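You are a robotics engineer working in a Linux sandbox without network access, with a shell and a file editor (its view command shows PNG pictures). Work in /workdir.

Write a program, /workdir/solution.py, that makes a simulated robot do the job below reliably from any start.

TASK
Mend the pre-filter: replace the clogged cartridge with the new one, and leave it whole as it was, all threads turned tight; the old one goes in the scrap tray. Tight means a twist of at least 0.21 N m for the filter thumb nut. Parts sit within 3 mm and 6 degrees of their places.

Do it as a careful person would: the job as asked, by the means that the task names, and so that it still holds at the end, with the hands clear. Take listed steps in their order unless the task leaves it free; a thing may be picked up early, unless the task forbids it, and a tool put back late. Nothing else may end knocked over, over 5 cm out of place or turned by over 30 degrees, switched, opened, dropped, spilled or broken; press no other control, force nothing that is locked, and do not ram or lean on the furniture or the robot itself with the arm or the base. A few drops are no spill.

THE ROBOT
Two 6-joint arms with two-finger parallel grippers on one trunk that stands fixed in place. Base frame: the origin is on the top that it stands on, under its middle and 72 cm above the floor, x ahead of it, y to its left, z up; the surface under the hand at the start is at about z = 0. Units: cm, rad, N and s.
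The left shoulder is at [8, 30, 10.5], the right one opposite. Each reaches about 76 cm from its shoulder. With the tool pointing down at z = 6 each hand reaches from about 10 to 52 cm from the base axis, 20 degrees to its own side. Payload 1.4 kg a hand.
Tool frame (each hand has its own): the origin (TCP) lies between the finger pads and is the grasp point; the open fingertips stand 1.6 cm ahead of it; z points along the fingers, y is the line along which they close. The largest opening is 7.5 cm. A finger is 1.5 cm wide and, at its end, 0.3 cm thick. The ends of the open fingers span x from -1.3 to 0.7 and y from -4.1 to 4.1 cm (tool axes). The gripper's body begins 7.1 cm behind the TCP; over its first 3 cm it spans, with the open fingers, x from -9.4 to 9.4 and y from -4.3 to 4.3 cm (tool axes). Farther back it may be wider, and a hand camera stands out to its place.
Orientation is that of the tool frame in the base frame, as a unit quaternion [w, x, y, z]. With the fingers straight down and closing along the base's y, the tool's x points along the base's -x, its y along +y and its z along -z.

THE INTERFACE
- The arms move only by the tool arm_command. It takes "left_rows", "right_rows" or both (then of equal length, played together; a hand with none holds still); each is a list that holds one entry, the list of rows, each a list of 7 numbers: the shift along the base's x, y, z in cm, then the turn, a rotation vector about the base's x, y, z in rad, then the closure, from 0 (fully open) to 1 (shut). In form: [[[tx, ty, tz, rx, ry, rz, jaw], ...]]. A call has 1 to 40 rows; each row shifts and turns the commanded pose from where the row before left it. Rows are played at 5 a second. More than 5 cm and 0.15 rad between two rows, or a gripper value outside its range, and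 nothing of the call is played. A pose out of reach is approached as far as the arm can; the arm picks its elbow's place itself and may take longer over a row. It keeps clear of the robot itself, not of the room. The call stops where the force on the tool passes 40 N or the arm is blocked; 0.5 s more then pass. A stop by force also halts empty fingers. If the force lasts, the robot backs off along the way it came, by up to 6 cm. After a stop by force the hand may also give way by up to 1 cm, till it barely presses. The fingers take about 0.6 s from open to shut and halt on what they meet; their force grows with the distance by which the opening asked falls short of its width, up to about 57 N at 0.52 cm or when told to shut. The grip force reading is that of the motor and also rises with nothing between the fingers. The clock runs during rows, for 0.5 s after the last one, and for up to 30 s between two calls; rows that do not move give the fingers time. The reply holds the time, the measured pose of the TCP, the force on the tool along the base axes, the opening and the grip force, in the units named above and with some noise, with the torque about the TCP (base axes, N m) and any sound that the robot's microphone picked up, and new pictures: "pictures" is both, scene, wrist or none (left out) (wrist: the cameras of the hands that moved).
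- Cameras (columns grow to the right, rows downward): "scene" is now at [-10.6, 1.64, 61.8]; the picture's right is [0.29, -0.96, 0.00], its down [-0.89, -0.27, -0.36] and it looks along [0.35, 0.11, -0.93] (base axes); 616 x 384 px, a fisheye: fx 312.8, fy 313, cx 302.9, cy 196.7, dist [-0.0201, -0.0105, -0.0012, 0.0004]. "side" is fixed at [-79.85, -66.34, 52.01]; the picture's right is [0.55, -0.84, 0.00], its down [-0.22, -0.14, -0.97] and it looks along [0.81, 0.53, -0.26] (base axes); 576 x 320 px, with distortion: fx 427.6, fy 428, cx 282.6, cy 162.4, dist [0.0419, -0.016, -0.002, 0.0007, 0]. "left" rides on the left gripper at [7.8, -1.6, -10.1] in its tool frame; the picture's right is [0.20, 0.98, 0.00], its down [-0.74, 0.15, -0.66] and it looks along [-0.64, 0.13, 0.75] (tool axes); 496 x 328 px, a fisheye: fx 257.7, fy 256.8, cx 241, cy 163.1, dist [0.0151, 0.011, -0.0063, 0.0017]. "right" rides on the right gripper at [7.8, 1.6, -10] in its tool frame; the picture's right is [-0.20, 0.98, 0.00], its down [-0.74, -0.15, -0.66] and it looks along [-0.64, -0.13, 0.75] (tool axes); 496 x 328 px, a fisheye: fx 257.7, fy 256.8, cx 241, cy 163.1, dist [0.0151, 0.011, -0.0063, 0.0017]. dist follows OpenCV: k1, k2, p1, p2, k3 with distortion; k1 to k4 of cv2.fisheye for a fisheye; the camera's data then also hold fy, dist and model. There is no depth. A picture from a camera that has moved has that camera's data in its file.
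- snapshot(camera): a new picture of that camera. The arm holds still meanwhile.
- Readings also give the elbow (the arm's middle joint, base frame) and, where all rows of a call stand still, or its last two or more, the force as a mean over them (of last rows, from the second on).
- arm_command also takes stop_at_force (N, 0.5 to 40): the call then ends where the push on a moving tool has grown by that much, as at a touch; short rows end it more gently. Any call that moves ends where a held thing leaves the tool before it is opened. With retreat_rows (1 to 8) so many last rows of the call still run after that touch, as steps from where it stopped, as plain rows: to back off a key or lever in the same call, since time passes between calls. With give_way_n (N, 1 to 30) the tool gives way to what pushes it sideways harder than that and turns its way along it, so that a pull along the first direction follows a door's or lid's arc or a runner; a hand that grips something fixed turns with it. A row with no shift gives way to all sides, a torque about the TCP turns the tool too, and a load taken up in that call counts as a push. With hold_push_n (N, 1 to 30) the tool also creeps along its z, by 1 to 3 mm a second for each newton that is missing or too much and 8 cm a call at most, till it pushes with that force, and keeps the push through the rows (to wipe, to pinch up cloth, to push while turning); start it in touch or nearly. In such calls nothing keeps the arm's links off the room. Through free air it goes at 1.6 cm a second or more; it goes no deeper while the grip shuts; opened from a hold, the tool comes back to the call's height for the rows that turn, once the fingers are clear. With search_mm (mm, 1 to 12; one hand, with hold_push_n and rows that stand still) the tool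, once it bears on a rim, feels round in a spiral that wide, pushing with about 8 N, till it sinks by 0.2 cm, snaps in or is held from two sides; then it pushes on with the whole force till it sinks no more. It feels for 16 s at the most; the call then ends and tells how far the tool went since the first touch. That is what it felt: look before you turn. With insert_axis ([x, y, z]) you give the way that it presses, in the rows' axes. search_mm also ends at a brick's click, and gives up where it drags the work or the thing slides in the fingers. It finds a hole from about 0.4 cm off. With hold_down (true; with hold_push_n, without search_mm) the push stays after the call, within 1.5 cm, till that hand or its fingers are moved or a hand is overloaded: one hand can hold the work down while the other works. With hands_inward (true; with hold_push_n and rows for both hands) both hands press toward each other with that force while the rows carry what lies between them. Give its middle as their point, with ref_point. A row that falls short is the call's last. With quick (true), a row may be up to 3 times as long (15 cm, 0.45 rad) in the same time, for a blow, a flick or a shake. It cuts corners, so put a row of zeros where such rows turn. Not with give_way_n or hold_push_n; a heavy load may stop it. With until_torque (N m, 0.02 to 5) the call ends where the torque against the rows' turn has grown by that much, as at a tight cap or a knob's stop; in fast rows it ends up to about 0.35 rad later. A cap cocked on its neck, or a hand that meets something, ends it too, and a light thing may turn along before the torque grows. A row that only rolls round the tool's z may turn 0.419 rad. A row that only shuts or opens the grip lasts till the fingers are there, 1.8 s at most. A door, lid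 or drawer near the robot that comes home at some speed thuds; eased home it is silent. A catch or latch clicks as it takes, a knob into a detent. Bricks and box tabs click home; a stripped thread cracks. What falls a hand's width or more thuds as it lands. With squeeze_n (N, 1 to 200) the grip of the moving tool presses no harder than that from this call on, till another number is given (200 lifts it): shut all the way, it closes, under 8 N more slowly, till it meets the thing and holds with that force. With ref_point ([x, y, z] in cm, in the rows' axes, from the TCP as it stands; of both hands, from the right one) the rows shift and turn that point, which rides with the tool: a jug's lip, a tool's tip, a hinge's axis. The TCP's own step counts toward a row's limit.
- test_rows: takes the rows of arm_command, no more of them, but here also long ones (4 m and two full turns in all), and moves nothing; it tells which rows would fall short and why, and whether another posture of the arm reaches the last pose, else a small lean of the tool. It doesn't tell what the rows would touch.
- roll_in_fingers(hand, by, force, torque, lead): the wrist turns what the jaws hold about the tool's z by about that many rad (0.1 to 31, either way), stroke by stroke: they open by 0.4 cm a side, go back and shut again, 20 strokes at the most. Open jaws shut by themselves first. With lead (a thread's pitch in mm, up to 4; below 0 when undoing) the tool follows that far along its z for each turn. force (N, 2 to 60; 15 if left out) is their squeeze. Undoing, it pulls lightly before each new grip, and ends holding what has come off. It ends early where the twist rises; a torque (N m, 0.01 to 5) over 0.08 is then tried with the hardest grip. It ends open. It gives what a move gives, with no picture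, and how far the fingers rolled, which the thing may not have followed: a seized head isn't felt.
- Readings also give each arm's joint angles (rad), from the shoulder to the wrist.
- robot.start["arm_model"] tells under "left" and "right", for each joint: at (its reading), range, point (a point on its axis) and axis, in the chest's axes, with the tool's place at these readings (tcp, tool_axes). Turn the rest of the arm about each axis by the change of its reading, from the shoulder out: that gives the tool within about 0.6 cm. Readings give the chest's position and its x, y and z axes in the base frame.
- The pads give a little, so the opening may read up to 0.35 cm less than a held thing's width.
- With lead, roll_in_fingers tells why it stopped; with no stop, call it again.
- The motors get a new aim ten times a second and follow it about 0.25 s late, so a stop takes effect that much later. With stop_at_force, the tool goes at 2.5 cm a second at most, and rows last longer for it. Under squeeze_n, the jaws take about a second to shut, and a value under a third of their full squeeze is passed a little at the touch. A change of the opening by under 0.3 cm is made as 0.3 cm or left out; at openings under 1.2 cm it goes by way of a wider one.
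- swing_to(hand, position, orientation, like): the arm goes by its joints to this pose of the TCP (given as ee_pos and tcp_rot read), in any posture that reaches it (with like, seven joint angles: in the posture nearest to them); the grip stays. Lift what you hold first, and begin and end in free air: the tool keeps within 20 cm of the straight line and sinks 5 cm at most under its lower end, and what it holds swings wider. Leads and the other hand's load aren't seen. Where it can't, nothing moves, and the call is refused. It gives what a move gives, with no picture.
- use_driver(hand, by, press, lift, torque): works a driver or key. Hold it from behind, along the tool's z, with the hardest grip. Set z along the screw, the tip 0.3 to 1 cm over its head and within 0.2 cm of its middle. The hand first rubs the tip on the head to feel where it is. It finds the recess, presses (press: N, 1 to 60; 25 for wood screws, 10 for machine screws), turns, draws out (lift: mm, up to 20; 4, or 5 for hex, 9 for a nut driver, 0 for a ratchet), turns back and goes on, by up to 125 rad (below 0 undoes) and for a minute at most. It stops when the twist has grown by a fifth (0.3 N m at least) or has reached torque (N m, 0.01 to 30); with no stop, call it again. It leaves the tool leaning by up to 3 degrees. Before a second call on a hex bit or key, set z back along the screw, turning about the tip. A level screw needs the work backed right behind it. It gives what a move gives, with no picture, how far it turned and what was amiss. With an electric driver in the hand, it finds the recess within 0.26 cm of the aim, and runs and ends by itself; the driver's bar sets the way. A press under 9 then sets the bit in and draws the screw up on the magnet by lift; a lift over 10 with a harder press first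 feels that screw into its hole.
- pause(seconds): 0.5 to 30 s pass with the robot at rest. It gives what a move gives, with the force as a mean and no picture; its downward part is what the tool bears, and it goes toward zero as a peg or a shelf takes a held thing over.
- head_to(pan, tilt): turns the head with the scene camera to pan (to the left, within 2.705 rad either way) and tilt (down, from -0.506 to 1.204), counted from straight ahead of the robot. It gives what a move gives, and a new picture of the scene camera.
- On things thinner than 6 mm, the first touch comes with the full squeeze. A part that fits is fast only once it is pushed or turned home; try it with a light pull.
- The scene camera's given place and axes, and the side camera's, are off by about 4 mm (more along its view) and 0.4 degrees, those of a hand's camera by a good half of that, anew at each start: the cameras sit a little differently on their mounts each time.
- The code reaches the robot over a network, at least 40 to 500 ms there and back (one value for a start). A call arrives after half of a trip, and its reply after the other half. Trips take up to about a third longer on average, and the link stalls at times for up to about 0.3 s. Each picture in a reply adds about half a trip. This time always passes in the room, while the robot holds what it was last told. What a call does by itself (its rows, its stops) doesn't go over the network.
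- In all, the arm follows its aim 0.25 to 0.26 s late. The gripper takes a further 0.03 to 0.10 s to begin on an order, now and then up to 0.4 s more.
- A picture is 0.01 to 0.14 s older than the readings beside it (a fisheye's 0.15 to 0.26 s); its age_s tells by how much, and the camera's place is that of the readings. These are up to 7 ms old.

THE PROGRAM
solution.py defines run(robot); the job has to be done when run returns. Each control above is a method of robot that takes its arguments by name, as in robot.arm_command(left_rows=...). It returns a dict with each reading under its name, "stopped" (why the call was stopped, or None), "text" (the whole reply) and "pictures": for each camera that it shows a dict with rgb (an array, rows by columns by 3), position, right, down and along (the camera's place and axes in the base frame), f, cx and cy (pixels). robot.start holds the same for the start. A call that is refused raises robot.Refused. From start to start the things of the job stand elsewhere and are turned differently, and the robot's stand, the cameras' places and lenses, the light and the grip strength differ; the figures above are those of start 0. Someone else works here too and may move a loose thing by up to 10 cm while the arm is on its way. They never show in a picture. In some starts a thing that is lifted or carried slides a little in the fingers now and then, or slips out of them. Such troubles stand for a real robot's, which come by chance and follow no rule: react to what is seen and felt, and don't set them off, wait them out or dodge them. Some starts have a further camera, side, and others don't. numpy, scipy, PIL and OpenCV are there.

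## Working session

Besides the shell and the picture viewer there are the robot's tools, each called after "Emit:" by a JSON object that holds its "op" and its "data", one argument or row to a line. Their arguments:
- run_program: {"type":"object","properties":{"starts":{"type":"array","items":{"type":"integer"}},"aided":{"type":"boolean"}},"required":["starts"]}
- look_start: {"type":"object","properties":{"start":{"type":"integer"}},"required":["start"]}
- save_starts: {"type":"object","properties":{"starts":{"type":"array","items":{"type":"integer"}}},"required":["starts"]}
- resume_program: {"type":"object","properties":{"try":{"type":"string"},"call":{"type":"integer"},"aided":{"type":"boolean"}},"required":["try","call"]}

Start 0 reads:
time: 0.0
left_ee_pos: [39.75, 29.42, 11.79]
left_tcp_rot: [-0.002, -0.001, 1.0, -0.004]
left_contact_force: [-0.3, -1.2, 0.1]
left_ft_torque: [-0.01, -0.01, -0.01]
left_grip_width: 7.5
left_grip_force: 0.1
left_joint angles: [0.01, 0.431, 0.0, 1.326, 1.386, 1.562, 0.012]
left_elbow: [19.09, 29.9, 34.49]
right_ee_pos: [39.8, -29.48, 12.54]
right_tcp_rot: [-0.004, 0.003, 1.0, 0.005]
right_contact_force: [0.6, -0.4, -0.4]
right_ft_torque: [0.02, 0.0, 0.01]
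right_grip_width: 7.5
right_grip_force: 0.0
right_joint angles: [0.009, 0.44, 0.0, 1.285, 1.424, 1.56, 0.014]
right_elbow: [19.29, -29.89, 34.4]
chest position: [0.01, -0.01, 10.52]
chest axes: [[1.0, 0.0, 0.0], [0.0, 1.0, 0.0], [0.0, 0.0, 1.0]]
head pan, tilt: [0.295, 1.201]
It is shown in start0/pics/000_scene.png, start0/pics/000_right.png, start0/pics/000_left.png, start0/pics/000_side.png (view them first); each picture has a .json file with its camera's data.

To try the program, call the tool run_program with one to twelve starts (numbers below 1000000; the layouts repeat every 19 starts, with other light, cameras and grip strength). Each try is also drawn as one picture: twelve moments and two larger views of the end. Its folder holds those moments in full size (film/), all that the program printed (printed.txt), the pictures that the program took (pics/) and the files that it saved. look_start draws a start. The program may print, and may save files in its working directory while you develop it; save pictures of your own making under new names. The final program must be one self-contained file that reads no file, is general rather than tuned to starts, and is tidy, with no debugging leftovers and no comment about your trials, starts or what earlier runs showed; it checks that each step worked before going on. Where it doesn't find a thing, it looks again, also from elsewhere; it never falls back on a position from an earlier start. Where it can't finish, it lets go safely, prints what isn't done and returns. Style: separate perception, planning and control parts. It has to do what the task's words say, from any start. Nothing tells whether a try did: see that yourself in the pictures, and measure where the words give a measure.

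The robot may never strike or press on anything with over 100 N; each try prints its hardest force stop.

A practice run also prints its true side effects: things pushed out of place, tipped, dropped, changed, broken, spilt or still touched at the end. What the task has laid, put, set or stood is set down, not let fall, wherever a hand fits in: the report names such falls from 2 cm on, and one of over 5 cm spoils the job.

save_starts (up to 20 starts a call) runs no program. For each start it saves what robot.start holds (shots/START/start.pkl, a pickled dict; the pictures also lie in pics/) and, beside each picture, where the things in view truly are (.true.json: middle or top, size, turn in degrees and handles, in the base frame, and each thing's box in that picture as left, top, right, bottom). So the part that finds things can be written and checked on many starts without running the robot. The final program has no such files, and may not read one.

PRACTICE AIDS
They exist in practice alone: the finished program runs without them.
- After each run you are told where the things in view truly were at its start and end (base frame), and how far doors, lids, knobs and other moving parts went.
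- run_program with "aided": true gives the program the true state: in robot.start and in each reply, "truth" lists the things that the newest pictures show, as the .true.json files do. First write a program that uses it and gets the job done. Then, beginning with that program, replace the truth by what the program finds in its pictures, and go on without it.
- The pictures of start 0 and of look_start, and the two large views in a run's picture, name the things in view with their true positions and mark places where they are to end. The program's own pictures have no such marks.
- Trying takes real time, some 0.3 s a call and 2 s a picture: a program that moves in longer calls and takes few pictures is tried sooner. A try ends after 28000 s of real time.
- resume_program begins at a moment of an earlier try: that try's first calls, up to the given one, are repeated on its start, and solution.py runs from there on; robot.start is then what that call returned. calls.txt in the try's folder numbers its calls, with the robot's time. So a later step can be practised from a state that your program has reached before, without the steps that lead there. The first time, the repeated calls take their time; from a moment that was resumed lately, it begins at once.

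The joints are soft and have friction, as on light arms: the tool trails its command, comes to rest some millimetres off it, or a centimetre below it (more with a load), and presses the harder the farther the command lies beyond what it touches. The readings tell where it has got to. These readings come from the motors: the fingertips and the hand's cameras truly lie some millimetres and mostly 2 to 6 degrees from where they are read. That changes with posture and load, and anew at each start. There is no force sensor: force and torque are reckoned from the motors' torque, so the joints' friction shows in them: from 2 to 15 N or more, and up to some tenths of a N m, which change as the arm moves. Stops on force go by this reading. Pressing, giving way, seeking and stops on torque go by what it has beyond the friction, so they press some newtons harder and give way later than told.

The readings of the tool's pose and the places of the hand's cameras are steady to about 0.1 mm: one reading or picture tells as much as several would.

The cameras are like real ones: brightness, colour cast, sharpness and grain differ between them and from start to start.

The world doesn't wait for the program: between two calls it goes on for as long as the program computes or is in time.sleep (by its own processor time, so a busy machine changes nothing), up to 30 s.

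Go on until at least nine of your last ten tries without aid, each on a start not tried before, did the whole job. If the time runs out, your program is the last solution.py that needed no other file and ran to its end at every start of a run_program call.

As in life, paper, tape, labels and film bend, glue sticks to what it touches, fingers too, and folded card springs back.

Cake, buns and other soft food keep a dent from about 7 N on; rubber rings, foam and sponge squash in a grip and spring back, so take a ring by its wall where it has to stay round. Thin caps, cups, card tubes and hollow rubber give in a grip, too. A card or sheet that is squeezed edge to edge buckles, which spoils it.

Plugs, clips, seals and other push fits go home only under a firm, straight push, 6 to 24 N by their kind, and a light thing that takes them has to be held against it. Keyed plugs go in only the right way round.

```bash
cd /workdir && ls -laR . | head -50 && cat start0/pics/*.json | head -150; nproc; python3 -c "import cv2, scipy, numpy; print(cv2.__version__, scipy.__version__, numpy.__version__)"
```

```text
.:
total 16
drwxr-xr-x  4 agent agent 4096 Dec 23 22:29 .
drwxr-xr-x 22 root  root  4096 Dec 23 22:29 ..
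drwxr-xr-x  2 agent agent 4096 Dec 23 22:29 pics
drwxr-xr-x  3 agent agent 4096 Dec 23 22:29 start0

./pics:
total 8
drwxr-xr-x 2 agent agent 4096 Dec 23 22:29 .
drwxr-xr-x 4 agent agent 4096 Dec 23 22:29 ..

./start0:
total 12
drwxr-xr-x 3 agent agent 4096 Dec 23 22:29 .
drwxr-xr-x 4 agent agent 4096 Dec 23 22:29 ..
drwxr-xr-x 2 agent agent 4096 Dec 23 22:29 pics

./start0/pics:
total 1100
drwxr-xr-x 2 agent agent   4096 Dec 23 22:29 .
drwxr-xr-x 3 agent agent   4096 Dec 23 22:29 ..
-rw-r--r-- 1 agent agent    271 Jan  1  1970 000_left.json
-rw-r--r-- 1 agent agent 240055 Jan  1  1970 000_left.png
-rw-r--r-- 1 agent agent    271 Jan  1  1970 000_right.json
-rw-r--r-- 1 agent agent 216602 Jan  1  1970 000_right.png
-rw-r--r-- 1 agent agent    270 Jan  1  1970 000_scene.json
-rw-r--r-- 1 agent agent 350016 Jan  1  1970 000_scene.png
-rw-r--r-- 1 agent agent    273 Jan  1  1970 000_side.json
-rw-r--r-- 1 agent agent 288006 Jan  1  1970 000_side.png
{"position": [31.91, 27.87, 21.88], "right": [-0.2051, 0.9787, -0.0091], "down": [0.7415, 0.1614, 0.6513], "along": [0.6388, 0.1268, -0.7587], "f": 257.7, "cx": 241.0, "cy": 163.1, "fy": 256.8, "dist": [0.0151, 0.011, -0.0063, 0.0017], "model": "fisheye", "age_s": 0.208}{"position": [32.16, -27.87, 22.72], "right": [0.2074, 0.9782, 0.0083], "down": [0.744, -0.1632, 0.6479], "along": [0.6352, -0.1283, -0.7616], "f": 257.7, "cx": 241.0, "cy": 163.1, "fy": 256.8, "dist": [0.0151, 0.011, -0.0063, 0.0017], "model": "fisheye", "age_s": 0.207}{"position": [-10.6, 1.64, 61.8], "right": [0.2906, -0.9568, 0.0], "down": [-0.8918, -0.2709, -0.3624], "along": [0.3467, 0.1053, -0.932], "f": 312.8, "cx": 302.9, "cy": 196.7, "fy": 313.0, "dist": [-0.0201, -0.0105, -0.0012, 0.0004], "model": "fisheye", "age_s": 0.216}{"position": [-79.85, -66.34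, 52.01], "right": [0.5479, -0.8366, 0.0], "down": [-0.2179, -0.1427, -0.9655], "along": [0.8077, 0.529, -0.2605], "f": 427.6, "cx": 282.6, "cy": 162.4, "fy": 428.0, "dist": [0.0419, -0.016, -0.002, 0.0007, 0], "model": "radial", "age_s": 0.052}2
4.12.0 1.16.1 2.3.5
```

View /workdir/start0/pics/000_scene.png

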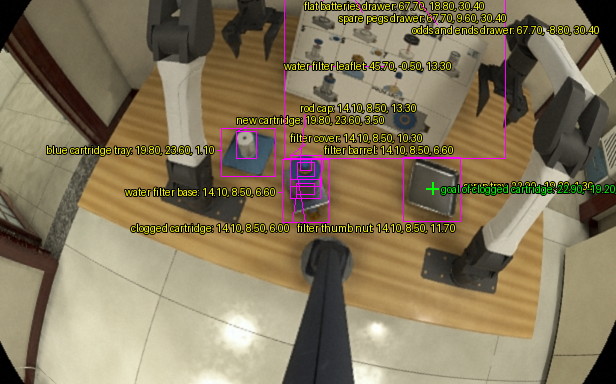

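View /workdir/start0/pics/000_right.png

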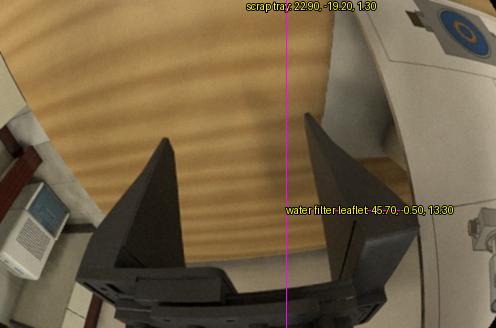

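View /workdir/start0/pics/000_left.png

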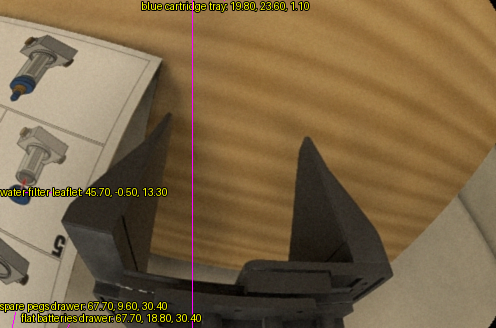

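View /workdir/start0/pics/000_side.png

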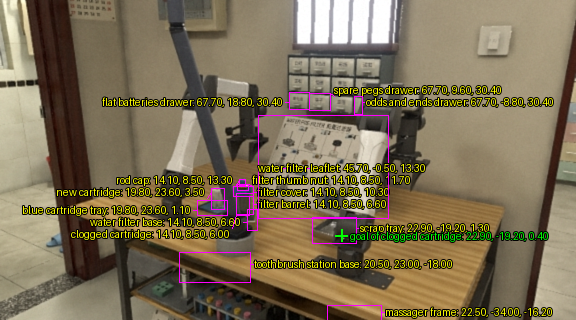

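Emit:
{"op": "save_starts", "data": {
  "starts": [0,1,2,3,4,5,6,7,8,9,10,11,12,13,14,15,16,17,18]
}}

```text
shots/0: start.pkl, pics/000_scene.true.json, pics/000_right.true.json, pics/000_left.true.json, pics/000_side.true.json
shots/1: start.pkl, pics/000_scene.true.json, pics/000_right.true.json, pics/000_left.true.json, pics/000_side.true.json
shots/2: start.pkl, pics/000_scene.true.json, pics/000_right.true.json, pics/000_left.true.json, pics/000_side.true.json
shots/3: start.pkl, pics/000_scene.true.json, pics/000_right.true.json, pics/000_left.true.json, pics/000_side.true.json
shots/4: start.pkl, pics/000_scene.true.json, pics/000_right.true.json, pics/000_left.true.json, pics/000_side.true.json
shots/5: start.pkl, pics/000_scene.true.json, pics/000_right.true.json, pics/000_left.true.json, pics/000_side.true.json
shots/6: start.pkl, pics/000_scene.true.json, pics/000_right.true.json, pics/000_left.true.json, pics/000_side.true.json
shots/7: start.pkl, pics/000_scene.true.json, pics/000_right.true.json, pics/000_left.true.json, pics/000_side.true.json
shots/8: start.pkl, pics/000_scene.true.json, pics/000_right.true.json, pics/000_left.true.json, pics/000_side.true.json
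shots/9: start.pkl, pics/000_scene.true.json, pics/000_right.true.json, pics/000_left.true.json, pics/000_side.true.json
shots/10: start.pkl, pics/000_scene.true.json, pics/000_right.true.json, pics/000_left.true.json, pics/000_side.true.json
shots/11: start.pkl, pics/000_scene.true.json, pics/000_right.true.json, pics/000_left.true.json, pics/000_side.true.json
shots/12: start.pkl, pics/000_scene.true.json, pics/000_right.true.json, pics/000_left.true.json, pics/000_side.true.json
shots/13: start.pkl, pics/000_scene.true.json, pics/000_right.true.json, pics/000_left.true.json, pics/000_side.true.json
shots/14: start.pkl, pics/000_scene.true.json, pics/000_right.true.json, pics/000_left.true.json, pics/000_side.true.json
shots/15: start.pkl, pics/000_scene.true.json, pics/000_right.true.json, pics/000_left.true.json, pics/000_side.true.json
shots/16: start.pkl, pics/000_scene.true.json, pics/000_right.true.json, pics/000_left.true.json, pics/000_side.true.json
shots/17: start.pkl, pics/000_scene.true.json, pics/000_right.true.json, pics/000_left.true.json, pics/000_side.true.json
shots/18: start.pkl, pics/000_scene.true.json, pics/000_right.true.json, pics/000_left.true.json, pics/000_side.true.json
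```

```bash
cd /workdir && ls -R shots/0 && cat shots/0/pics/000_scene.true.json && echo && python3 -c "
import pickle
s=pickle.load(open('shots/0/start.pkl','rb'))
for k,v in s.items():
    if k=='pictures':
        for c,p in v.items(): print(c,{a:(b if a!='rgb' else b.shape) for a,b in p.items()})
    else: print(k,':',v)
"
```

```text
shots/0:
pics
start.pkl

shots/0/pics:
000_left.json
000_left.png
000_left.true.json
000_right.json
000_right.png
000_right.true.json
000_scene.json
000_scene.png
000_scene.true.json
000_side.json
000_side.png
000_side.true.json
{"time_s": 0.0, "things": [{"name": "water filter base", "centre": [14.1, 8.5, 6.6], "size": [13.9, 7.6, 13.1], "yaw": -145.0, "tilt": 0, "foot_top_z": [0.0, 13.1], "box": [282, 159, 329, 222]}, {"name": "new cartridge", "centre": [19.8, 23.6, 3.5], "size": [3.6, 3.6, 6.0], "yaw": -91.0, "tilt": 0, "foot_top_z": [0.5, 6.5], "box": [236, 131, 256, 158]}, {"name": "filter barrel", "centre": [14.1, 8.5, 6.6], "size": [5.6, 5.6, 7.2], "yaw": -145.0, "tilt": 0, "foot_top_z": [3.0, 10.2], "box": [290, 179, 320, 198]}, {"name": "filter cover", "centre": [14.1, 8.5, 10.3], "size": [5.8, 5.5, 1.5], "yaw": -145.0, "tilt": 0, "foot_top_z": [9.6, 11.1], "box": [290, 155, 321, 186]}, {"name": "filter thumb nut", "centre": [14.1, 8.5, 11.7], "size": [3.0, 3.0, 1.2], "yaw": -145.0, "tilt": 0, "foot_top_z": [11.1, 12.3], "box": [297, 162, 314, 176]}, {"name": "rod cap", "centre": [14.1, 8.5, 13.3], "size": [1.8, 1.8, 1.7], "yaw": -145.0, "tilt": 0, "foot_top_z": [12.4, 14.1], "box": [300, 158, 311, 170]}, {"name": "clogged cartridge", "centre": [14.1, 8.5, 6.0], "size": [3.6, 3.6, 6.0], "yaw": -145.0, "tilt": 0, "foot_top_z": [3.0, 9.0], "box": [296, 183, 314, 194]}, {"name": "scrap tray", "top": [22.9, -19.2, 0.4], "size": [11.0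, 11.0], "yaw": -92.0}, {"name": "scrap tray", "centre": [22.9, -19.2, 1.3], "size": [12.0, 12.0, 2.5], "yaw": -92.0, "tilt": 0, "foot_top_z": [0.0, 2.5], "box": [403, 157, 460, 221]}, {"name": "blue cartridge tray", "centre": [19.8, 23.6, 1.1], "size": [10.0, 10.0, 2.1], "yaw": -91.0, "tilt": 0, "foot_top_z": [0.0, 2.1], "box": [221, 128, 275, 176]}, {"name": "water filter leaflet", "centre": [45.7, -0.5, 13.3], "size": [42.0, 19.3, 26.5], "yaw": -99.0, "tilt": 0, "foot_top_z": [0.0, 26.5], "box": [284, -21, 505, 158]}, {"name": "flat batteries drawer", "centre": [67.7, 18.8, 30.4], "handles": [[61.0, 18.8, 30.0]], "moves": "slides", "axis": [-1.0, 0.0, 0.0], "now": 0.0, "shut_open": [0.0, 9.0], "box": [304, -63, 343, -38]}, {"name": "massager frame", "centre": [22.5, -34.0, -16.2], "size": [27.0, 16.6, 6.9], "yaw": -90.0, "tilt": 0, "foot_top_z": [-19.7, -12.8]}, {"name": "toothbrush station base", "centre": [20.5, 23.0, -18.0], "size": [29.6, 12.4, 3.4], "yaw": -90.0, "tilt": 0, "foot_top_z": [-19.7, -16.3]}, {"name": "spare pegs drawer", "centre": [67.7, 9.6, 30.4], "handles": [[61.0, 9.6, 30.0]], "moves": "slides", "axis": [-1.0, 0.0, 0.0], "now": 0.0, "shut_open": [0.0, 9.0], "box": [339, -58, 385, -30]}, {"name": "odds and ends drawer", "centre": [67.7, -8.8, 30.4], "handles": [[61.0, -8.8, 30.0]], "moves": "slides", "axis": [-1.0, 0.0, 0.0], "now": 0.0, "shut_open": [0.0, 9.0], "box": [412, -42, 463, -6]}]}
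stopped : None
text : time: 0.0
left_ee_pos: [39.75, 29.42, 11.79]
left_tcp_rot: [-0.002, -0.001, 1.0, -0.004]
left_contact_force: [-0.3, -1.2, 0.1]
left_ft_torque: [-0.01, -0.01, -0.01]
left_grip_width: 7.5
left_grip_force: 0.1
left_joint angles: [0.01, 0.431, 0.0, 1.326, 1.386, 1.562, 0.012]
left_elbow: [19.09, 29.9, 34.49]
right_ee_pos: [39.8, -29.48, 12.54]
right_tcp_rot: [-0.004, 0.003, 1.0, 0.005]
right_contact_force: [0.6, -0.4, -0.4]
right_ft_torque: [0.02, 0.0, 0.01]
right_grip_width: 7.5
right_grip_force: 0.0
right_joint angles: [0.009, 0.44, 0.0, 1.285, 1.424, 1.56, 0.014]
right_elbow: [19.29, -29.89, 34.4]
chest position: [0.01, -0.01, 10.52]
chest axes: [[1.0, 0.0, 0.0], [0.0, 1.0, 0.0], [0.0, 0.0, 1.0]]
head pan, tilt: [0.295, 1.201]
time : 0.0
left_ee_pos : [39.75, 29.42, 11.79]
left_tcp_rot : [-0.002, -0.001, 1.0, -0.004]
left_contact_force : [-0.3, -1.2, 0.1]
left_ft_torque : [-0.01, -0.01, -0.01]
left_grip_width : 7.5
left_grip_force : 0.1
left_joint angles : [0.01, 0.431, 0.0, 1.326, 1.386, 1.562, 0.012]
left_elbow : [19.09, 29.9, 34.49]
right_ee_pos : [39.8, -29.48, 12.54]
right_tcp_rot : [-0.004, 0.003, 1.0, 0.005]
right_contact_force : [0.6, -0.4, -0.4]
right_ft_torque : [0.02, 0.0, 0.01]
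right_grip_width : 7.5
right_grip_force : 0.0
right_joint angles : [0.009, 0.44, 0.0, 1.285, 1.424, 1.56, 0.014]
right_elbow : [19.29, -29.89, 34.4]
chest position : [0.01, -0.01, 10.52]
chest axes : [[1.0, 0.0, 0.0], [0.0, 1.0, 0.0], [0.0, 0.0, 1.0]]
head pan, tilt : [0.295, 1.201]
scene {'position': array([-10.6 ,   1.64,  61.8 ]), 'right': array([ 0.2906, -0.9568,  0.    ]), 'down': array([-0.8918, -0.2709, -0.3624]), 'along': array([ 0.3467,  0.1053, -0.932 ]), 'f': 312.8, 'cx': 302.9, 'cy': 196.7, 'fy': 313.0, 'dist': array([-0.0201, -0.0105, -0.0012,  0.0004]), 'model': 'fisheye', 'age_s': 0.216, 'rgb': (384, 616, 3)}
right {'position': array([ 32.16, -27.87,  22.72]), 'right': array([0.2074, 0.9782, 0.0083]), 'down': array([ 0.744 , -0.1632,  0.6479]), 'along': array([ 0.6352, -0.1283, -0.7616]), 'f': 257.7, 'cx': 241.0, 'cy': 163.1, 'fy': 256.8, 'dist': array([ 0.0151,  0.011 , -0.0063,  0.0017]), 'model': 'fisheye', 'age_s': 0.207, 'rgb': (328, 496, 3)}
left {'position': array([31.91, 27.87, 21.88]), 'right': array([-0.2051,  0.9787, -0.0091]), 'down': array([0.7415, 0.1614, 0.6513]), 'along': array([ 0.6388,  0.1268, -0.7587]), 'f': 257.7, 'cx': 241.0, 'cy': 163.1, 'fy': 256.8, 'dist': array([ 0.0151,  0.011 , -0.0063,  0.0017]), 'model': 'fisheye', 'age_s': 0.208, 'rgb': (328, 496, 3)}
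side {'position': array([-79.85, -66.34,  52.01]), 'right': array([ 0.5479, -0.8366,  0.    ]), 'down': array([-0.2179, -0.1427, -0.9655]), 'along': array([ 0.8077,  0.529 , -0.2605]), 'f': 427.6, 'cx': 282.6, 'cy': 162.4, 'fy': 428.0, 'dist': array([ 0.0419, -0.016 , -0.002 ,  0.0007,  0.    ]), 'model': 'radial', 'age_s': 0.052, 'rgb': (320, 576, 3)}
arm_model : {'left': {'at': [0.01047, 0.43197, 0.0, 1.32697, 1.38632, 1.56137, 0.01204], 'range': [[-2.58309, 3.01942], [-1.53589, 2.05949], [0.0, 0.0], [0.03491, 3.05433], [-1.53589, 1.53589], [0.03491, 3.10669], [-2.05949, 2.05949]], 'point': [[6.0, 30.0, -4.09], [8.0, 29.98, 0.0], [8.0, 29.98, 0.0], [19.05, 29.86, 23.98], [44.24, 29.6, 25.29], [48.16, 29.56, 17.88], [44.2, 29.57, 14.36]], 'axis': [[0.0, 0.0, -1.0], [0.0104, 0.9999, 0.0], [0.0, 0.0, 0.0], [0.0104, 0.9999, 0.0], [0.0104, 0.9999, 0.0], [0.9999, -0.0104, -0.0036], [0.0037, 0.0095, 0.9999]], 'slides': [False, False, False, False, False, False, False], 'tcp': [39.75, 29.44, 1.28], 'tool_axes': [[-1.0, -0.0016, 0.0037], [-0.0017, 1.0, -0.0095], [-0.0037, -0.0095, -0.9999]]}, 'right': {'at': [0.00838, 0.44052, 0.0, 1.28543, 1.42367, 1.55945, 0.01361], 'range': [[-2.58309, 3.01942], [-1.53589, 2.05949], [0.0, 0.0], [0.03491, 3.05433], [-1.53589, 1.53589], [0.03491, 3.10669], [-2.05949, 2.05949]], 'point': [[6.0, -30.0, -4.09], [8.0, -29.98, 0.0], [8.0, -29.98, 0.0], [19.26, -29.89, 23.88], [44.39, -29.68, 26.03], [48.28, -29.64, 18.6], [44.3, -29.64, 15.1]], 'axis': [[0.0, 0.0, 1.0], [-0.0084, 1.0, 0.0], [0.0, 0.0, 0.0], [-0.0084, 1.0, 0.0], [-0.0084, 1.0, 0.0], [-0.9999, -0.0084, 0.008], [-0.0081, 0.0112, -0.9999]], 'slides': [False, False, False, False, False, False, False], 'tcp': [39.79, -29.47, 2.04], 'tool_axes': [[-1.0, 0.0052, 0.0082], [0.0053, 0.9999, 0.0112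], [-0.0081, 0.0112, -0.9999]]}}
```

```bash
cd /workdir && mkdir -p tmp && python3 -c "
import json
for s in range(19):
    t=json.load(open(f'shots/{s}/pics/000_scene.true.json'))['things']
    print('---',s)
    for x in t:
        if 'drawer' in x['name']: continue
        print('  ',x['name'],x.get('centre',x.get('top')),x.get('size'),x.get('yaw'),x.get('foot_top_z'))
" | head -150
python3 -c "
from PIL import Image
im=Image.open('/workdir/shots/0/pics/000_scene.png'); im.crop((200,0,520,260)).resize((1280,1040),Image.LANCZOS).save('/workdir/tmp/a.png')
im=Image.open('/workdir/shots/0/pics/000_side.png'); im.crop((170,100,400,260)).resize((1380,960),Image.LANCZOS).save('/workdir/tmp/b.png')
"
```

```text
--- 0
   water filter base [14.1, 8.5, 6.6] [13.9, 7.6, 13.1] -145.0 [0.0, 13.1]
   new cartridge [19.8, 23.6, 3.5] [3.6, 3.6, 6.0] -91.0 [0.5, 6.5]
   filter barrel [14.1, 8.5, 6.6] [5.6, 5.6, 7.2] -145.0 [3.0, 10.2]
   filter cover [14.1, 8.5, 10.3] [5.8, 5.5, 1.5] -145.0 [9.6, 11.1]
   filter thumb nut [14.1, 8.5, 11.7] [3.0, 3.0, 1.2] -145.0 [11.1, 12.3]
   rod cap [14.1, 8.5, 13.3] [1.8, 1.8, 1.7] -145.0 [12.4, 14.1]
   clogged cartridge [14.1, 8.5, 6.0] [3.6, 3.6, 6.0] -145.0 [3.0, 9.0]
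   scrap tray [22.9, -19.2, 0.4] [11.0, 11.0] -92.0 None
   scrap tray [22.9, -19.2, 1.3] [12.0, 12.0, 2.5] -92.0 [0.0, 2.5]
   blue cartridge tray [19.8, 23.6, 1.1] [10.0, 10.0, 2.1] -91.0 [0.0, 2.1]
   water filter leaflet [45.7, -0.5, 13.3] [42.0, 19.3, 26.5] -99.0 [0.0, 26.5]
   massager frame [22.5, -34.0, -16.2] [27.0, 16.6, 6.9] -90.0 [-19.7, -12.8]
   toothbrush station base [20.5, 23.0, -18.0] [29.6, 12.4, 3.4] -90.0 [-19.7, -16.3]
--- 1
   water filter base [19.3, -18.1, 6.6] [13.9, 7.6, 13.1] -123.0 [0.0, 13.1]
   new cartridge [18.0, 4.0, 3.5] [3.6, 3.6, 6.0] -109.0 [0.5, 6.5]
   filter barrel [19.3, -18.1, 6.6] [5.6, 5.6, 7.2] -123.0 [3.0, 10.2]
   filter cover [19.3, -18.1, 10.3] [5.8, 5.5, 1.5] -123.0 [9.6, 11.1]
   filter thumb nut [19.3, -18.1, 11.7] [3.0, 3.0, 1.2] -123.0 [11.1, 12.3]
   rod cap [19.3, -18.1, 13.3] [1.8, 1.8, 1.7] -123.0 [12.4, 14.1]
   clogged cartridge [19.3, -18.1, 6.0] [3.6, 3.6, 6.0] -123.0 [3.0, 9.0]
   scrap tray [20.5, -40.0, 0.4] [11.0, 11.0] -90.0 None
   water filter leaflet [41.0, -20.2, 13.3] [42.0, 19.3, 26.5] -93.0 [0.0, 26.5]
   scrap tray [20.5, -40.0, 1.3] [12.0, 12.0, 2.5] -90.0 [0.0, 2.5]
   blue cartridge tray [18.0, 4.0, 1.1] [10.0, 10.0, 2.1] -109.0 [0.0, 2.1]
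--- 2
   water filter base [17.2, 9.6, 6.6] [13.9, 7.6, 13.1] -61.0 [0.0, 13.1]
   new cartridge [20.5, 30.0, 3.5] [3.6, 3.6, 6.0] -90.0 [0.5, 6.5]
   filter barrel [17.2, 9.6, 6.6] [5.6, 5.6, 7.2] -61.0 [3.0, 10.2]
   filter cover [17.2, 9.6, 10.3] [5.8, 5.5, 1.5] -61.0 [9.6, 11.1]
   filter thumb nut [17.2, 9.6, 11.7] [3.0, 3.0, 1.2] -61.0 [11.1, 12.3]
   rod cap [17.2, 9.6, 13.3] [1.8, 1.8, 1.7] -61.0 [12.4, 14.1]
   clogged cartridge [17.2, 9.6, 6.0] [3.6, 3.6, 6.0] -61.0 [3.0, 9.0]
   scrap tray [20.5, -20.0, 0.4] [11.0, 11.0] -90.0 None
   blue cartridge tray [20.5, 30.0, 1.1] [10.0, 10.0, 2.1] -90.0 [0.0, 2.1]
   scrap tray [20.5, -20.0, 1.3] [12.0, 12.0, 2.5] -90.0 [0.0, 2.5]
   water filter leaflet [47.5, 0.4, 13.3] [42.0, 19.3, 26.5] -85.0 [0.0, 26.5]
   massager frame [22.5, -34.0, -16.2] [27.0, 16.6, 6.9] -90.0 [-19.7, -12.8]
   toothbrush station base [20.5, 23.0, -18.0] [29.6, 12.4, 3.4] -90.0 [-19.7, -16.3]
--- 3
   water filter base [15.3, 9.9, 6.6] [13.9, 7.6, 13.1] -104.0 [0.0, 13.1]
   new cartridge [20.4, 29.9, 3.5] [3.6, 3.6, 6.0] -89.0 [0.5, 6.5]
   filter barrel [15.3, 9.9, 6.6] [5.6, 5.6, 7.2] -104.0 [3.0, 10.2]
   filter cover [15.3, 9.9, 10.3] [5.8, 5.5, 1.5] -104.0 [9.6, 11.1]
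   filter thumb nut [15.3, 9.9, 11.7] [3.0, 3.0, 1.2] -104.0 [11.1, 12.3]
   rod cap [15.3, 9.9, 13.3] [1.8, 1.8, 1.7] -104.0 [12.4, 14.1]
   clogged cartridge [15.3, 9.9, 6.0] [3.6, 3.6, 6.0] -104.0 [3.0, 9.0]
   scrap tray [21.6, -19.4, 0.4] [11.0, 11.0] -93.0 None
   blue cartridge tray [20.4, 29.9, 1.1] [10.0, 10.0, 2.1] -89.0 [0.0, 2.1]
   scrap tray [21.6, -19.4, 1.3] [12.0, 12.0, 2.5] -93.0 [0.0, 2.5]
   water filter leaflet [45.0, 0.5, 13.3] [42.0, 19.3, 26.5] -107.0 [0.0, 26.5]
--- 4
   water filter base [24.0, 31.3, 6.6] [13.9, 7.6, 13.1] 154.0 [0.0, 13.1]
   new cartridge [12.1, 5.8, 3.5] [3.6, 3.6, 6.0] 77.0 [0.5, 6.5]
   filter barrel [24.0, 31.3, 6.6] [5.6, 5.6, 7.2] 154.0 [3.0, 10.2]
   filter cover [24.0, 31.3, 10.3] [5.8, 5.5, 1.5] 154.0 [9.6, 11.1]
   filter thumb nut [24.0, 31.3, 11.7] [3.0, 3.0, 1.2] 154.0 [11.1, 12.3]
   rod cap [24.0, 31.3, 13.3] [1.8, 1.8, 1.7] 154.0 [12.4, 14.1]
   clogged cartridge [24.0, 31.3, 6.0] [3.6, 3.6, 6.0] 154.0 [3.0, 9.0]
   scrap tray [9.5, 50.0, 0.4] [11.0, 11.0] 90.0 None
   blue cartridge tray [12.1, 5.8, 1.1] [10.0, 10.0, 2.1] 77.0 [0.0, 2.1]
   scrap tray [9.5, 50.0, 1.3] [12.0, 12.0, 2.5] 90.0 [0.0, 2.5]
--- 5
   water filter base [11.4, 2.6, 6.6] [13.9, 7.6, 13.1] -101.0 [0.0, 13.1]
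   new cartridge [18.2, 23.5, 3.5] [3.6, 3.6, 6.0] -88.0 [0.5, 6.5]
   cartridge seal [11.4, 2.6, 9.6] [3.8, 3.8, 1.1] -101.0 [9.0, 10.1]
   filter barrel [11.4, 2.6, 6.6] [5.6, 5.6, 7.2] -101.0 [3.0, 10.2]
   filter cover [11.4, 2.6, 10.3] [5.8, 5.5, 1.5] -101.0 [9.6, 11.1]
   filter thumb nut [11.4, 2.6, 11.7] [3.0, 3.0, 1.2] -101.0 [11.1, 12.3]
   rod cap [11.4, 2.6, 13.3] [1.8, 1.8, 1.7] -101.0 [12.4, 14.1]
   clogged cartridge [11.4, 2.6, 6.0] [3.6, 3.6, 6.0] -101.0 [3.0, 9.0]
   scrap tray [20.9, -18.6, 0.4] [11.0, 11.0] -89.0 None
   scrap tray [20.9, -18.6, 1.3] [12.0, 12.0, 2.5] -89.0 [0.0, 2.5]
   blue cartridge tray [18.2, 23.5, 1.1] [10.0, 10.0, 2.1] -88.0 [0.0, 2.1]
   water filter leaflet [47.2, 3.0, 13.3] [42.0, 19.3, 26.5] -99.0 [0.0, 26.5]
--- 6
   water filter base [9.6, 14.1, 6.6] [13.9, 7.6, 13.1] -82.0 [0.0, 13.1]
   new cartridge [19.8, 29.8, 3.5] [3.6, 3.6, 6.0] -89.0 [0.5, 6.5]
   filter barrel [9.6, 14.1, 6.6] [5.6, 5.6, 7.2] -82.0 [3.0, 10.2]
   filter cover [9.6, 14.1, 10.3] [5.8, 5.5, 1.5] -82.0 [9.6, 11.1]
   filter thumb nut [9.6, 14.1, 11.7] [3.0, 3.0, 1.2] -82.0 [11.1, 12.3]
   rod cap [9.6, 14.1, 13.3] [1.8, 1.8, 1.7] -82.0 [12.4, 14.1]
   clogged cartridge [9.6, 14.1, 6.0] [3.6, 3.6, 6.0] -82.0 [3.0, 9.0]
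   scrap tray [23.0, -18.9, 0.4] [11.0, 11.0] -87.0 None
   scrap tray [23.0, -18.9, 1.3] [12.0, 12.0, 2.5] -87.0 [0.0, 2.5]
   blue cartridge tray [19.8, 29.8, 1.1] [10.0, 10.0, 2.1] -89.0 [0.0, 2.1]
   water filter leaflet [48.1, -5.1, 13.3] [42.0, 19.3, 26.5] -92.0 [0.0, 26.5]
   massager frame [22.5, -34.0, -16.2] [27.0, 16.6, 6.9] -90.0 [-19.7, -12.8]
   toothbrush station base [20.5, 23.0, -18.0] [29.6, 12.4, 3.4] -90.0 [-19.7, -16.3]
--- 7
   water filter base [18.2, -4.3, 6.6] [13.9, 7.6, 13.1] -136.0 [0.0, 13.1]
   new cartridge [16.5, 19.3, 3.5] [3.6, 3.6, 6.0] -82.0 [0.5, 6.5]
   filter barrel [18.2, -4.3, 6.6] [5.6, 5.6, 7.2] -136.0 [3.0, 10.2]
   filter cover [18.2, -4.3, 10.3] [5.8, 5.5, 1.5] -136.0 [9.6, 11.1]
   filter thumb nut [18.2, -4.3, 11.7] [3.0, 3.0, 1.2] -136.0 [11.1, 12.3]
   rod cap [18.2, -4.3, 13.3] [1.8, 1.8, 1.7] -136.0 [12.4, 14.1]
   clogged cartridge [18.2, -4.3, 6.0] [3.6, 3.6, 6.0] -136.0 [3.0, 9.0]
   scrap tray [21.7, -24.3, 0.4] [11.0, 11.0] -85.0 None
   scrap tray [21.7, -24.3, 1.3] [12.0, 12.0, 2.5] -85.0 [0.0, 2.5]
   water filter leaflet [42.1, -5.6, 13.3] [42.0, 19.3, 26.5] -94.0 [0.0, 26.5]
   blue cartridge tray [16.5, 19.3, 1.1] [10.0, 10.0, 2.1] -82.0 [0.0, 2.1]
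--- 8
   water filter base [15.7, 12.7, 6.6] [13.9, 7.6, 13.1] -52.0 [0.0, 13.1]
   new cartridge [20.2, 29.4, 3.5] [3.6, 3.6, 6.0] -91.0 [0.5, 6.5]
   cartridge seal [15.7, 12.7, 9.6] [3.8, 3.8, 1.1] -52.0 [9.0, 10.1]
   filter barrel [15.7, 12.7, 6.6] [5.6, 5.6, 7.2] -52.0 [3.0, 10.2]
   filter cover [15.7, 12.7, 10.3] [5.8, 5.5, 1.5] -52.0 [9.6, 11.1]
   filter thumb nut [15.7, 12.7, 11.7] [3.0, 3.0, 1.2] -52.0 [11.1, 12.3]
   rod cap [15.7, 12.7, 13.3] [1.8, 1.8, 1.7] -52.0 [12.4, 14.1]
   clogged cartridge [15.7, 12.7, 6.0] [3.6, 3.6, 6.0] -52.0 [3.0, 9.0]
   scrap tray [20.5, -20.0, 0.4] [11.0, 11.0] -90.0 None
   blue cartridge tray [20.2, 29.4, 1.1] [10.0, 10.0, 2.1] -91.0 [0.0, 2.1]
   scrap tray [20.5, -20.0, 1.3] [12.0, 12.0, 2.5] -90.0 [0.0, 2.5]
   water filter leaflet [44.2, 0.4, 13.3] [42.0, 19.3, 26.5] -107.0 [0.0, 26.5]
--- 9
   water filter base [15.4, 13.5, 6.6] [13.9, 7.6, 13.1] -53.0 [0.0, 13.1]
   new cartridge [19.6, 39.1, 3.5] [3.6, 3.6, 6.0] -100.0 [0.5, 6.5]
   cartridge seal [15.4, 13.5, 9.6] [3.8, 3.8, 1.1] -53.0 [9.0, 10.1]
   filter barrel [15.4, 13.5, 6.6] [5.6, 5.6, 7.2] -53.0 [3.0, 10.2]
   filter cover [15.4, 13.5, 10.3] [5.8, 5.5, 1.5] -53.0 [9.6, 11.1]
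   filter thumb nut [15.4, 13.5, 11.7] [3.0, 3.0, 1.2] -53.0 [11.1, 12.3]
   rod cap [15.4, 13.5, 13.3] [1.8, 1.8, 1.7] -53.0 [12.4, 14.1]
   clogged cartridge [15.4, 13.5, 6.0] [3.6, 3.6, 6.0] -53.0 [3.0, 9.0]
   scrap tray [21.6, -9.1, 0.4] [11.0, 11.0] -84.0 None
   blue cartridge tray [19.6, 39.1, 1.1] [10.0, 10.0, 2.1] -100.0 [0.0, 2.1]
   water filter leaflet [48.1, 6.7, 13.3] [42.0, 19.3, 26.5] -71.0 [0.0, 26.5]
   scrap tray [21.6, -9.1, 1.3] [12.0, 12.0, 2.5] -84.0 [0.0, 2.5]
   massager frame [22.5, -24.0, -16.2] [27.0, 16.6, 6.9] -90.0 [-19.7, -12.8]
--- 10
   water filter base [15.0, 17.7, 6.6] [13.9, 7.6, 13.1] -21.0 [0.0, 13.1]
   new cartridge [17.8, 44.0, 3.5] [3.6, 3.6, 6.0] -71.0 [0.5, 6.5]
   filter barrel [15.0, 17.7, 6.6] [5.6, 5.6, 7.2] -21.0 [3.0, 10.2]
   filter cover [15.0, 17.7, 10.3] [5.8, 5.5, 1.5] -21.0 [9.6, 11.1]
   filter thumb nut [15.0, 17.7, 11.7] [3.0, 3.0, 1.2] -21.0 [11.1, 12.3]
   rod cap [15.0, 17.7, 13.3] [1.8, 1.8, 1.7] -21.0 [12.4, 14.1]
   clogged cartridge [15.0, 17.7, 6.0] [3.6, 3.6, 6.0] -21.0 [3.0, 9.0]
   scrap tray [20.5, 0.0, 0.4] [11.0, 11.0] -90.0 None
   water filter leaflet [41.9, 23.2, 13.3] [42.0, 19.3, 26.5] -81.0 [0.0, 26.5]
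   blue cartridge tray [17.8, 44.0, 1.1] [10.0, 10.0, 2.1] -71.0 [0.0, 2.1]
   scrap tray [20.5, 0.0, 1.3] [12.0, 12.0, 2.5] -90.0 [0.0, 2.5]
--- 11
   water filter base [18.5, 1.8, 6.6] [13.9, 7.6, 13.1] -95.0 [0.0, 13.1]
   new cartridge [19.9, 19.7, 3.5] [3.6, 3.6, 6.0] -91.0 [0.5, 6.5]
   cartridge seal [18.5, 1.8, 9.6] [3.8, 3.8, 1.1] -95.0 [9.0, 10.1]
   filter barrel [18.5, 1.8, 6.6] [5.6, 5.6, 7.2] -95.0 [3.0, 10.2]
   filter cover [18.5, 1.8, 10.3] [5.8, 5.5, 1.5] -95.0 [9.6, 11.1]
   filter thumb nut [18.5, 1.8, 11.7] [3.0, 3.0, 1.2] -95.0 [11.1, 12.3]
   rod cap [18.5, 1.8, 13.3] [1.8, 1.8, 1.7] -95.0 [12.4, 14.1]
   clogged cartridge [18.5, 1.8, 6.0] [3.6, 3.6, 6.0] -95.0 [3.0, 9.0]
```

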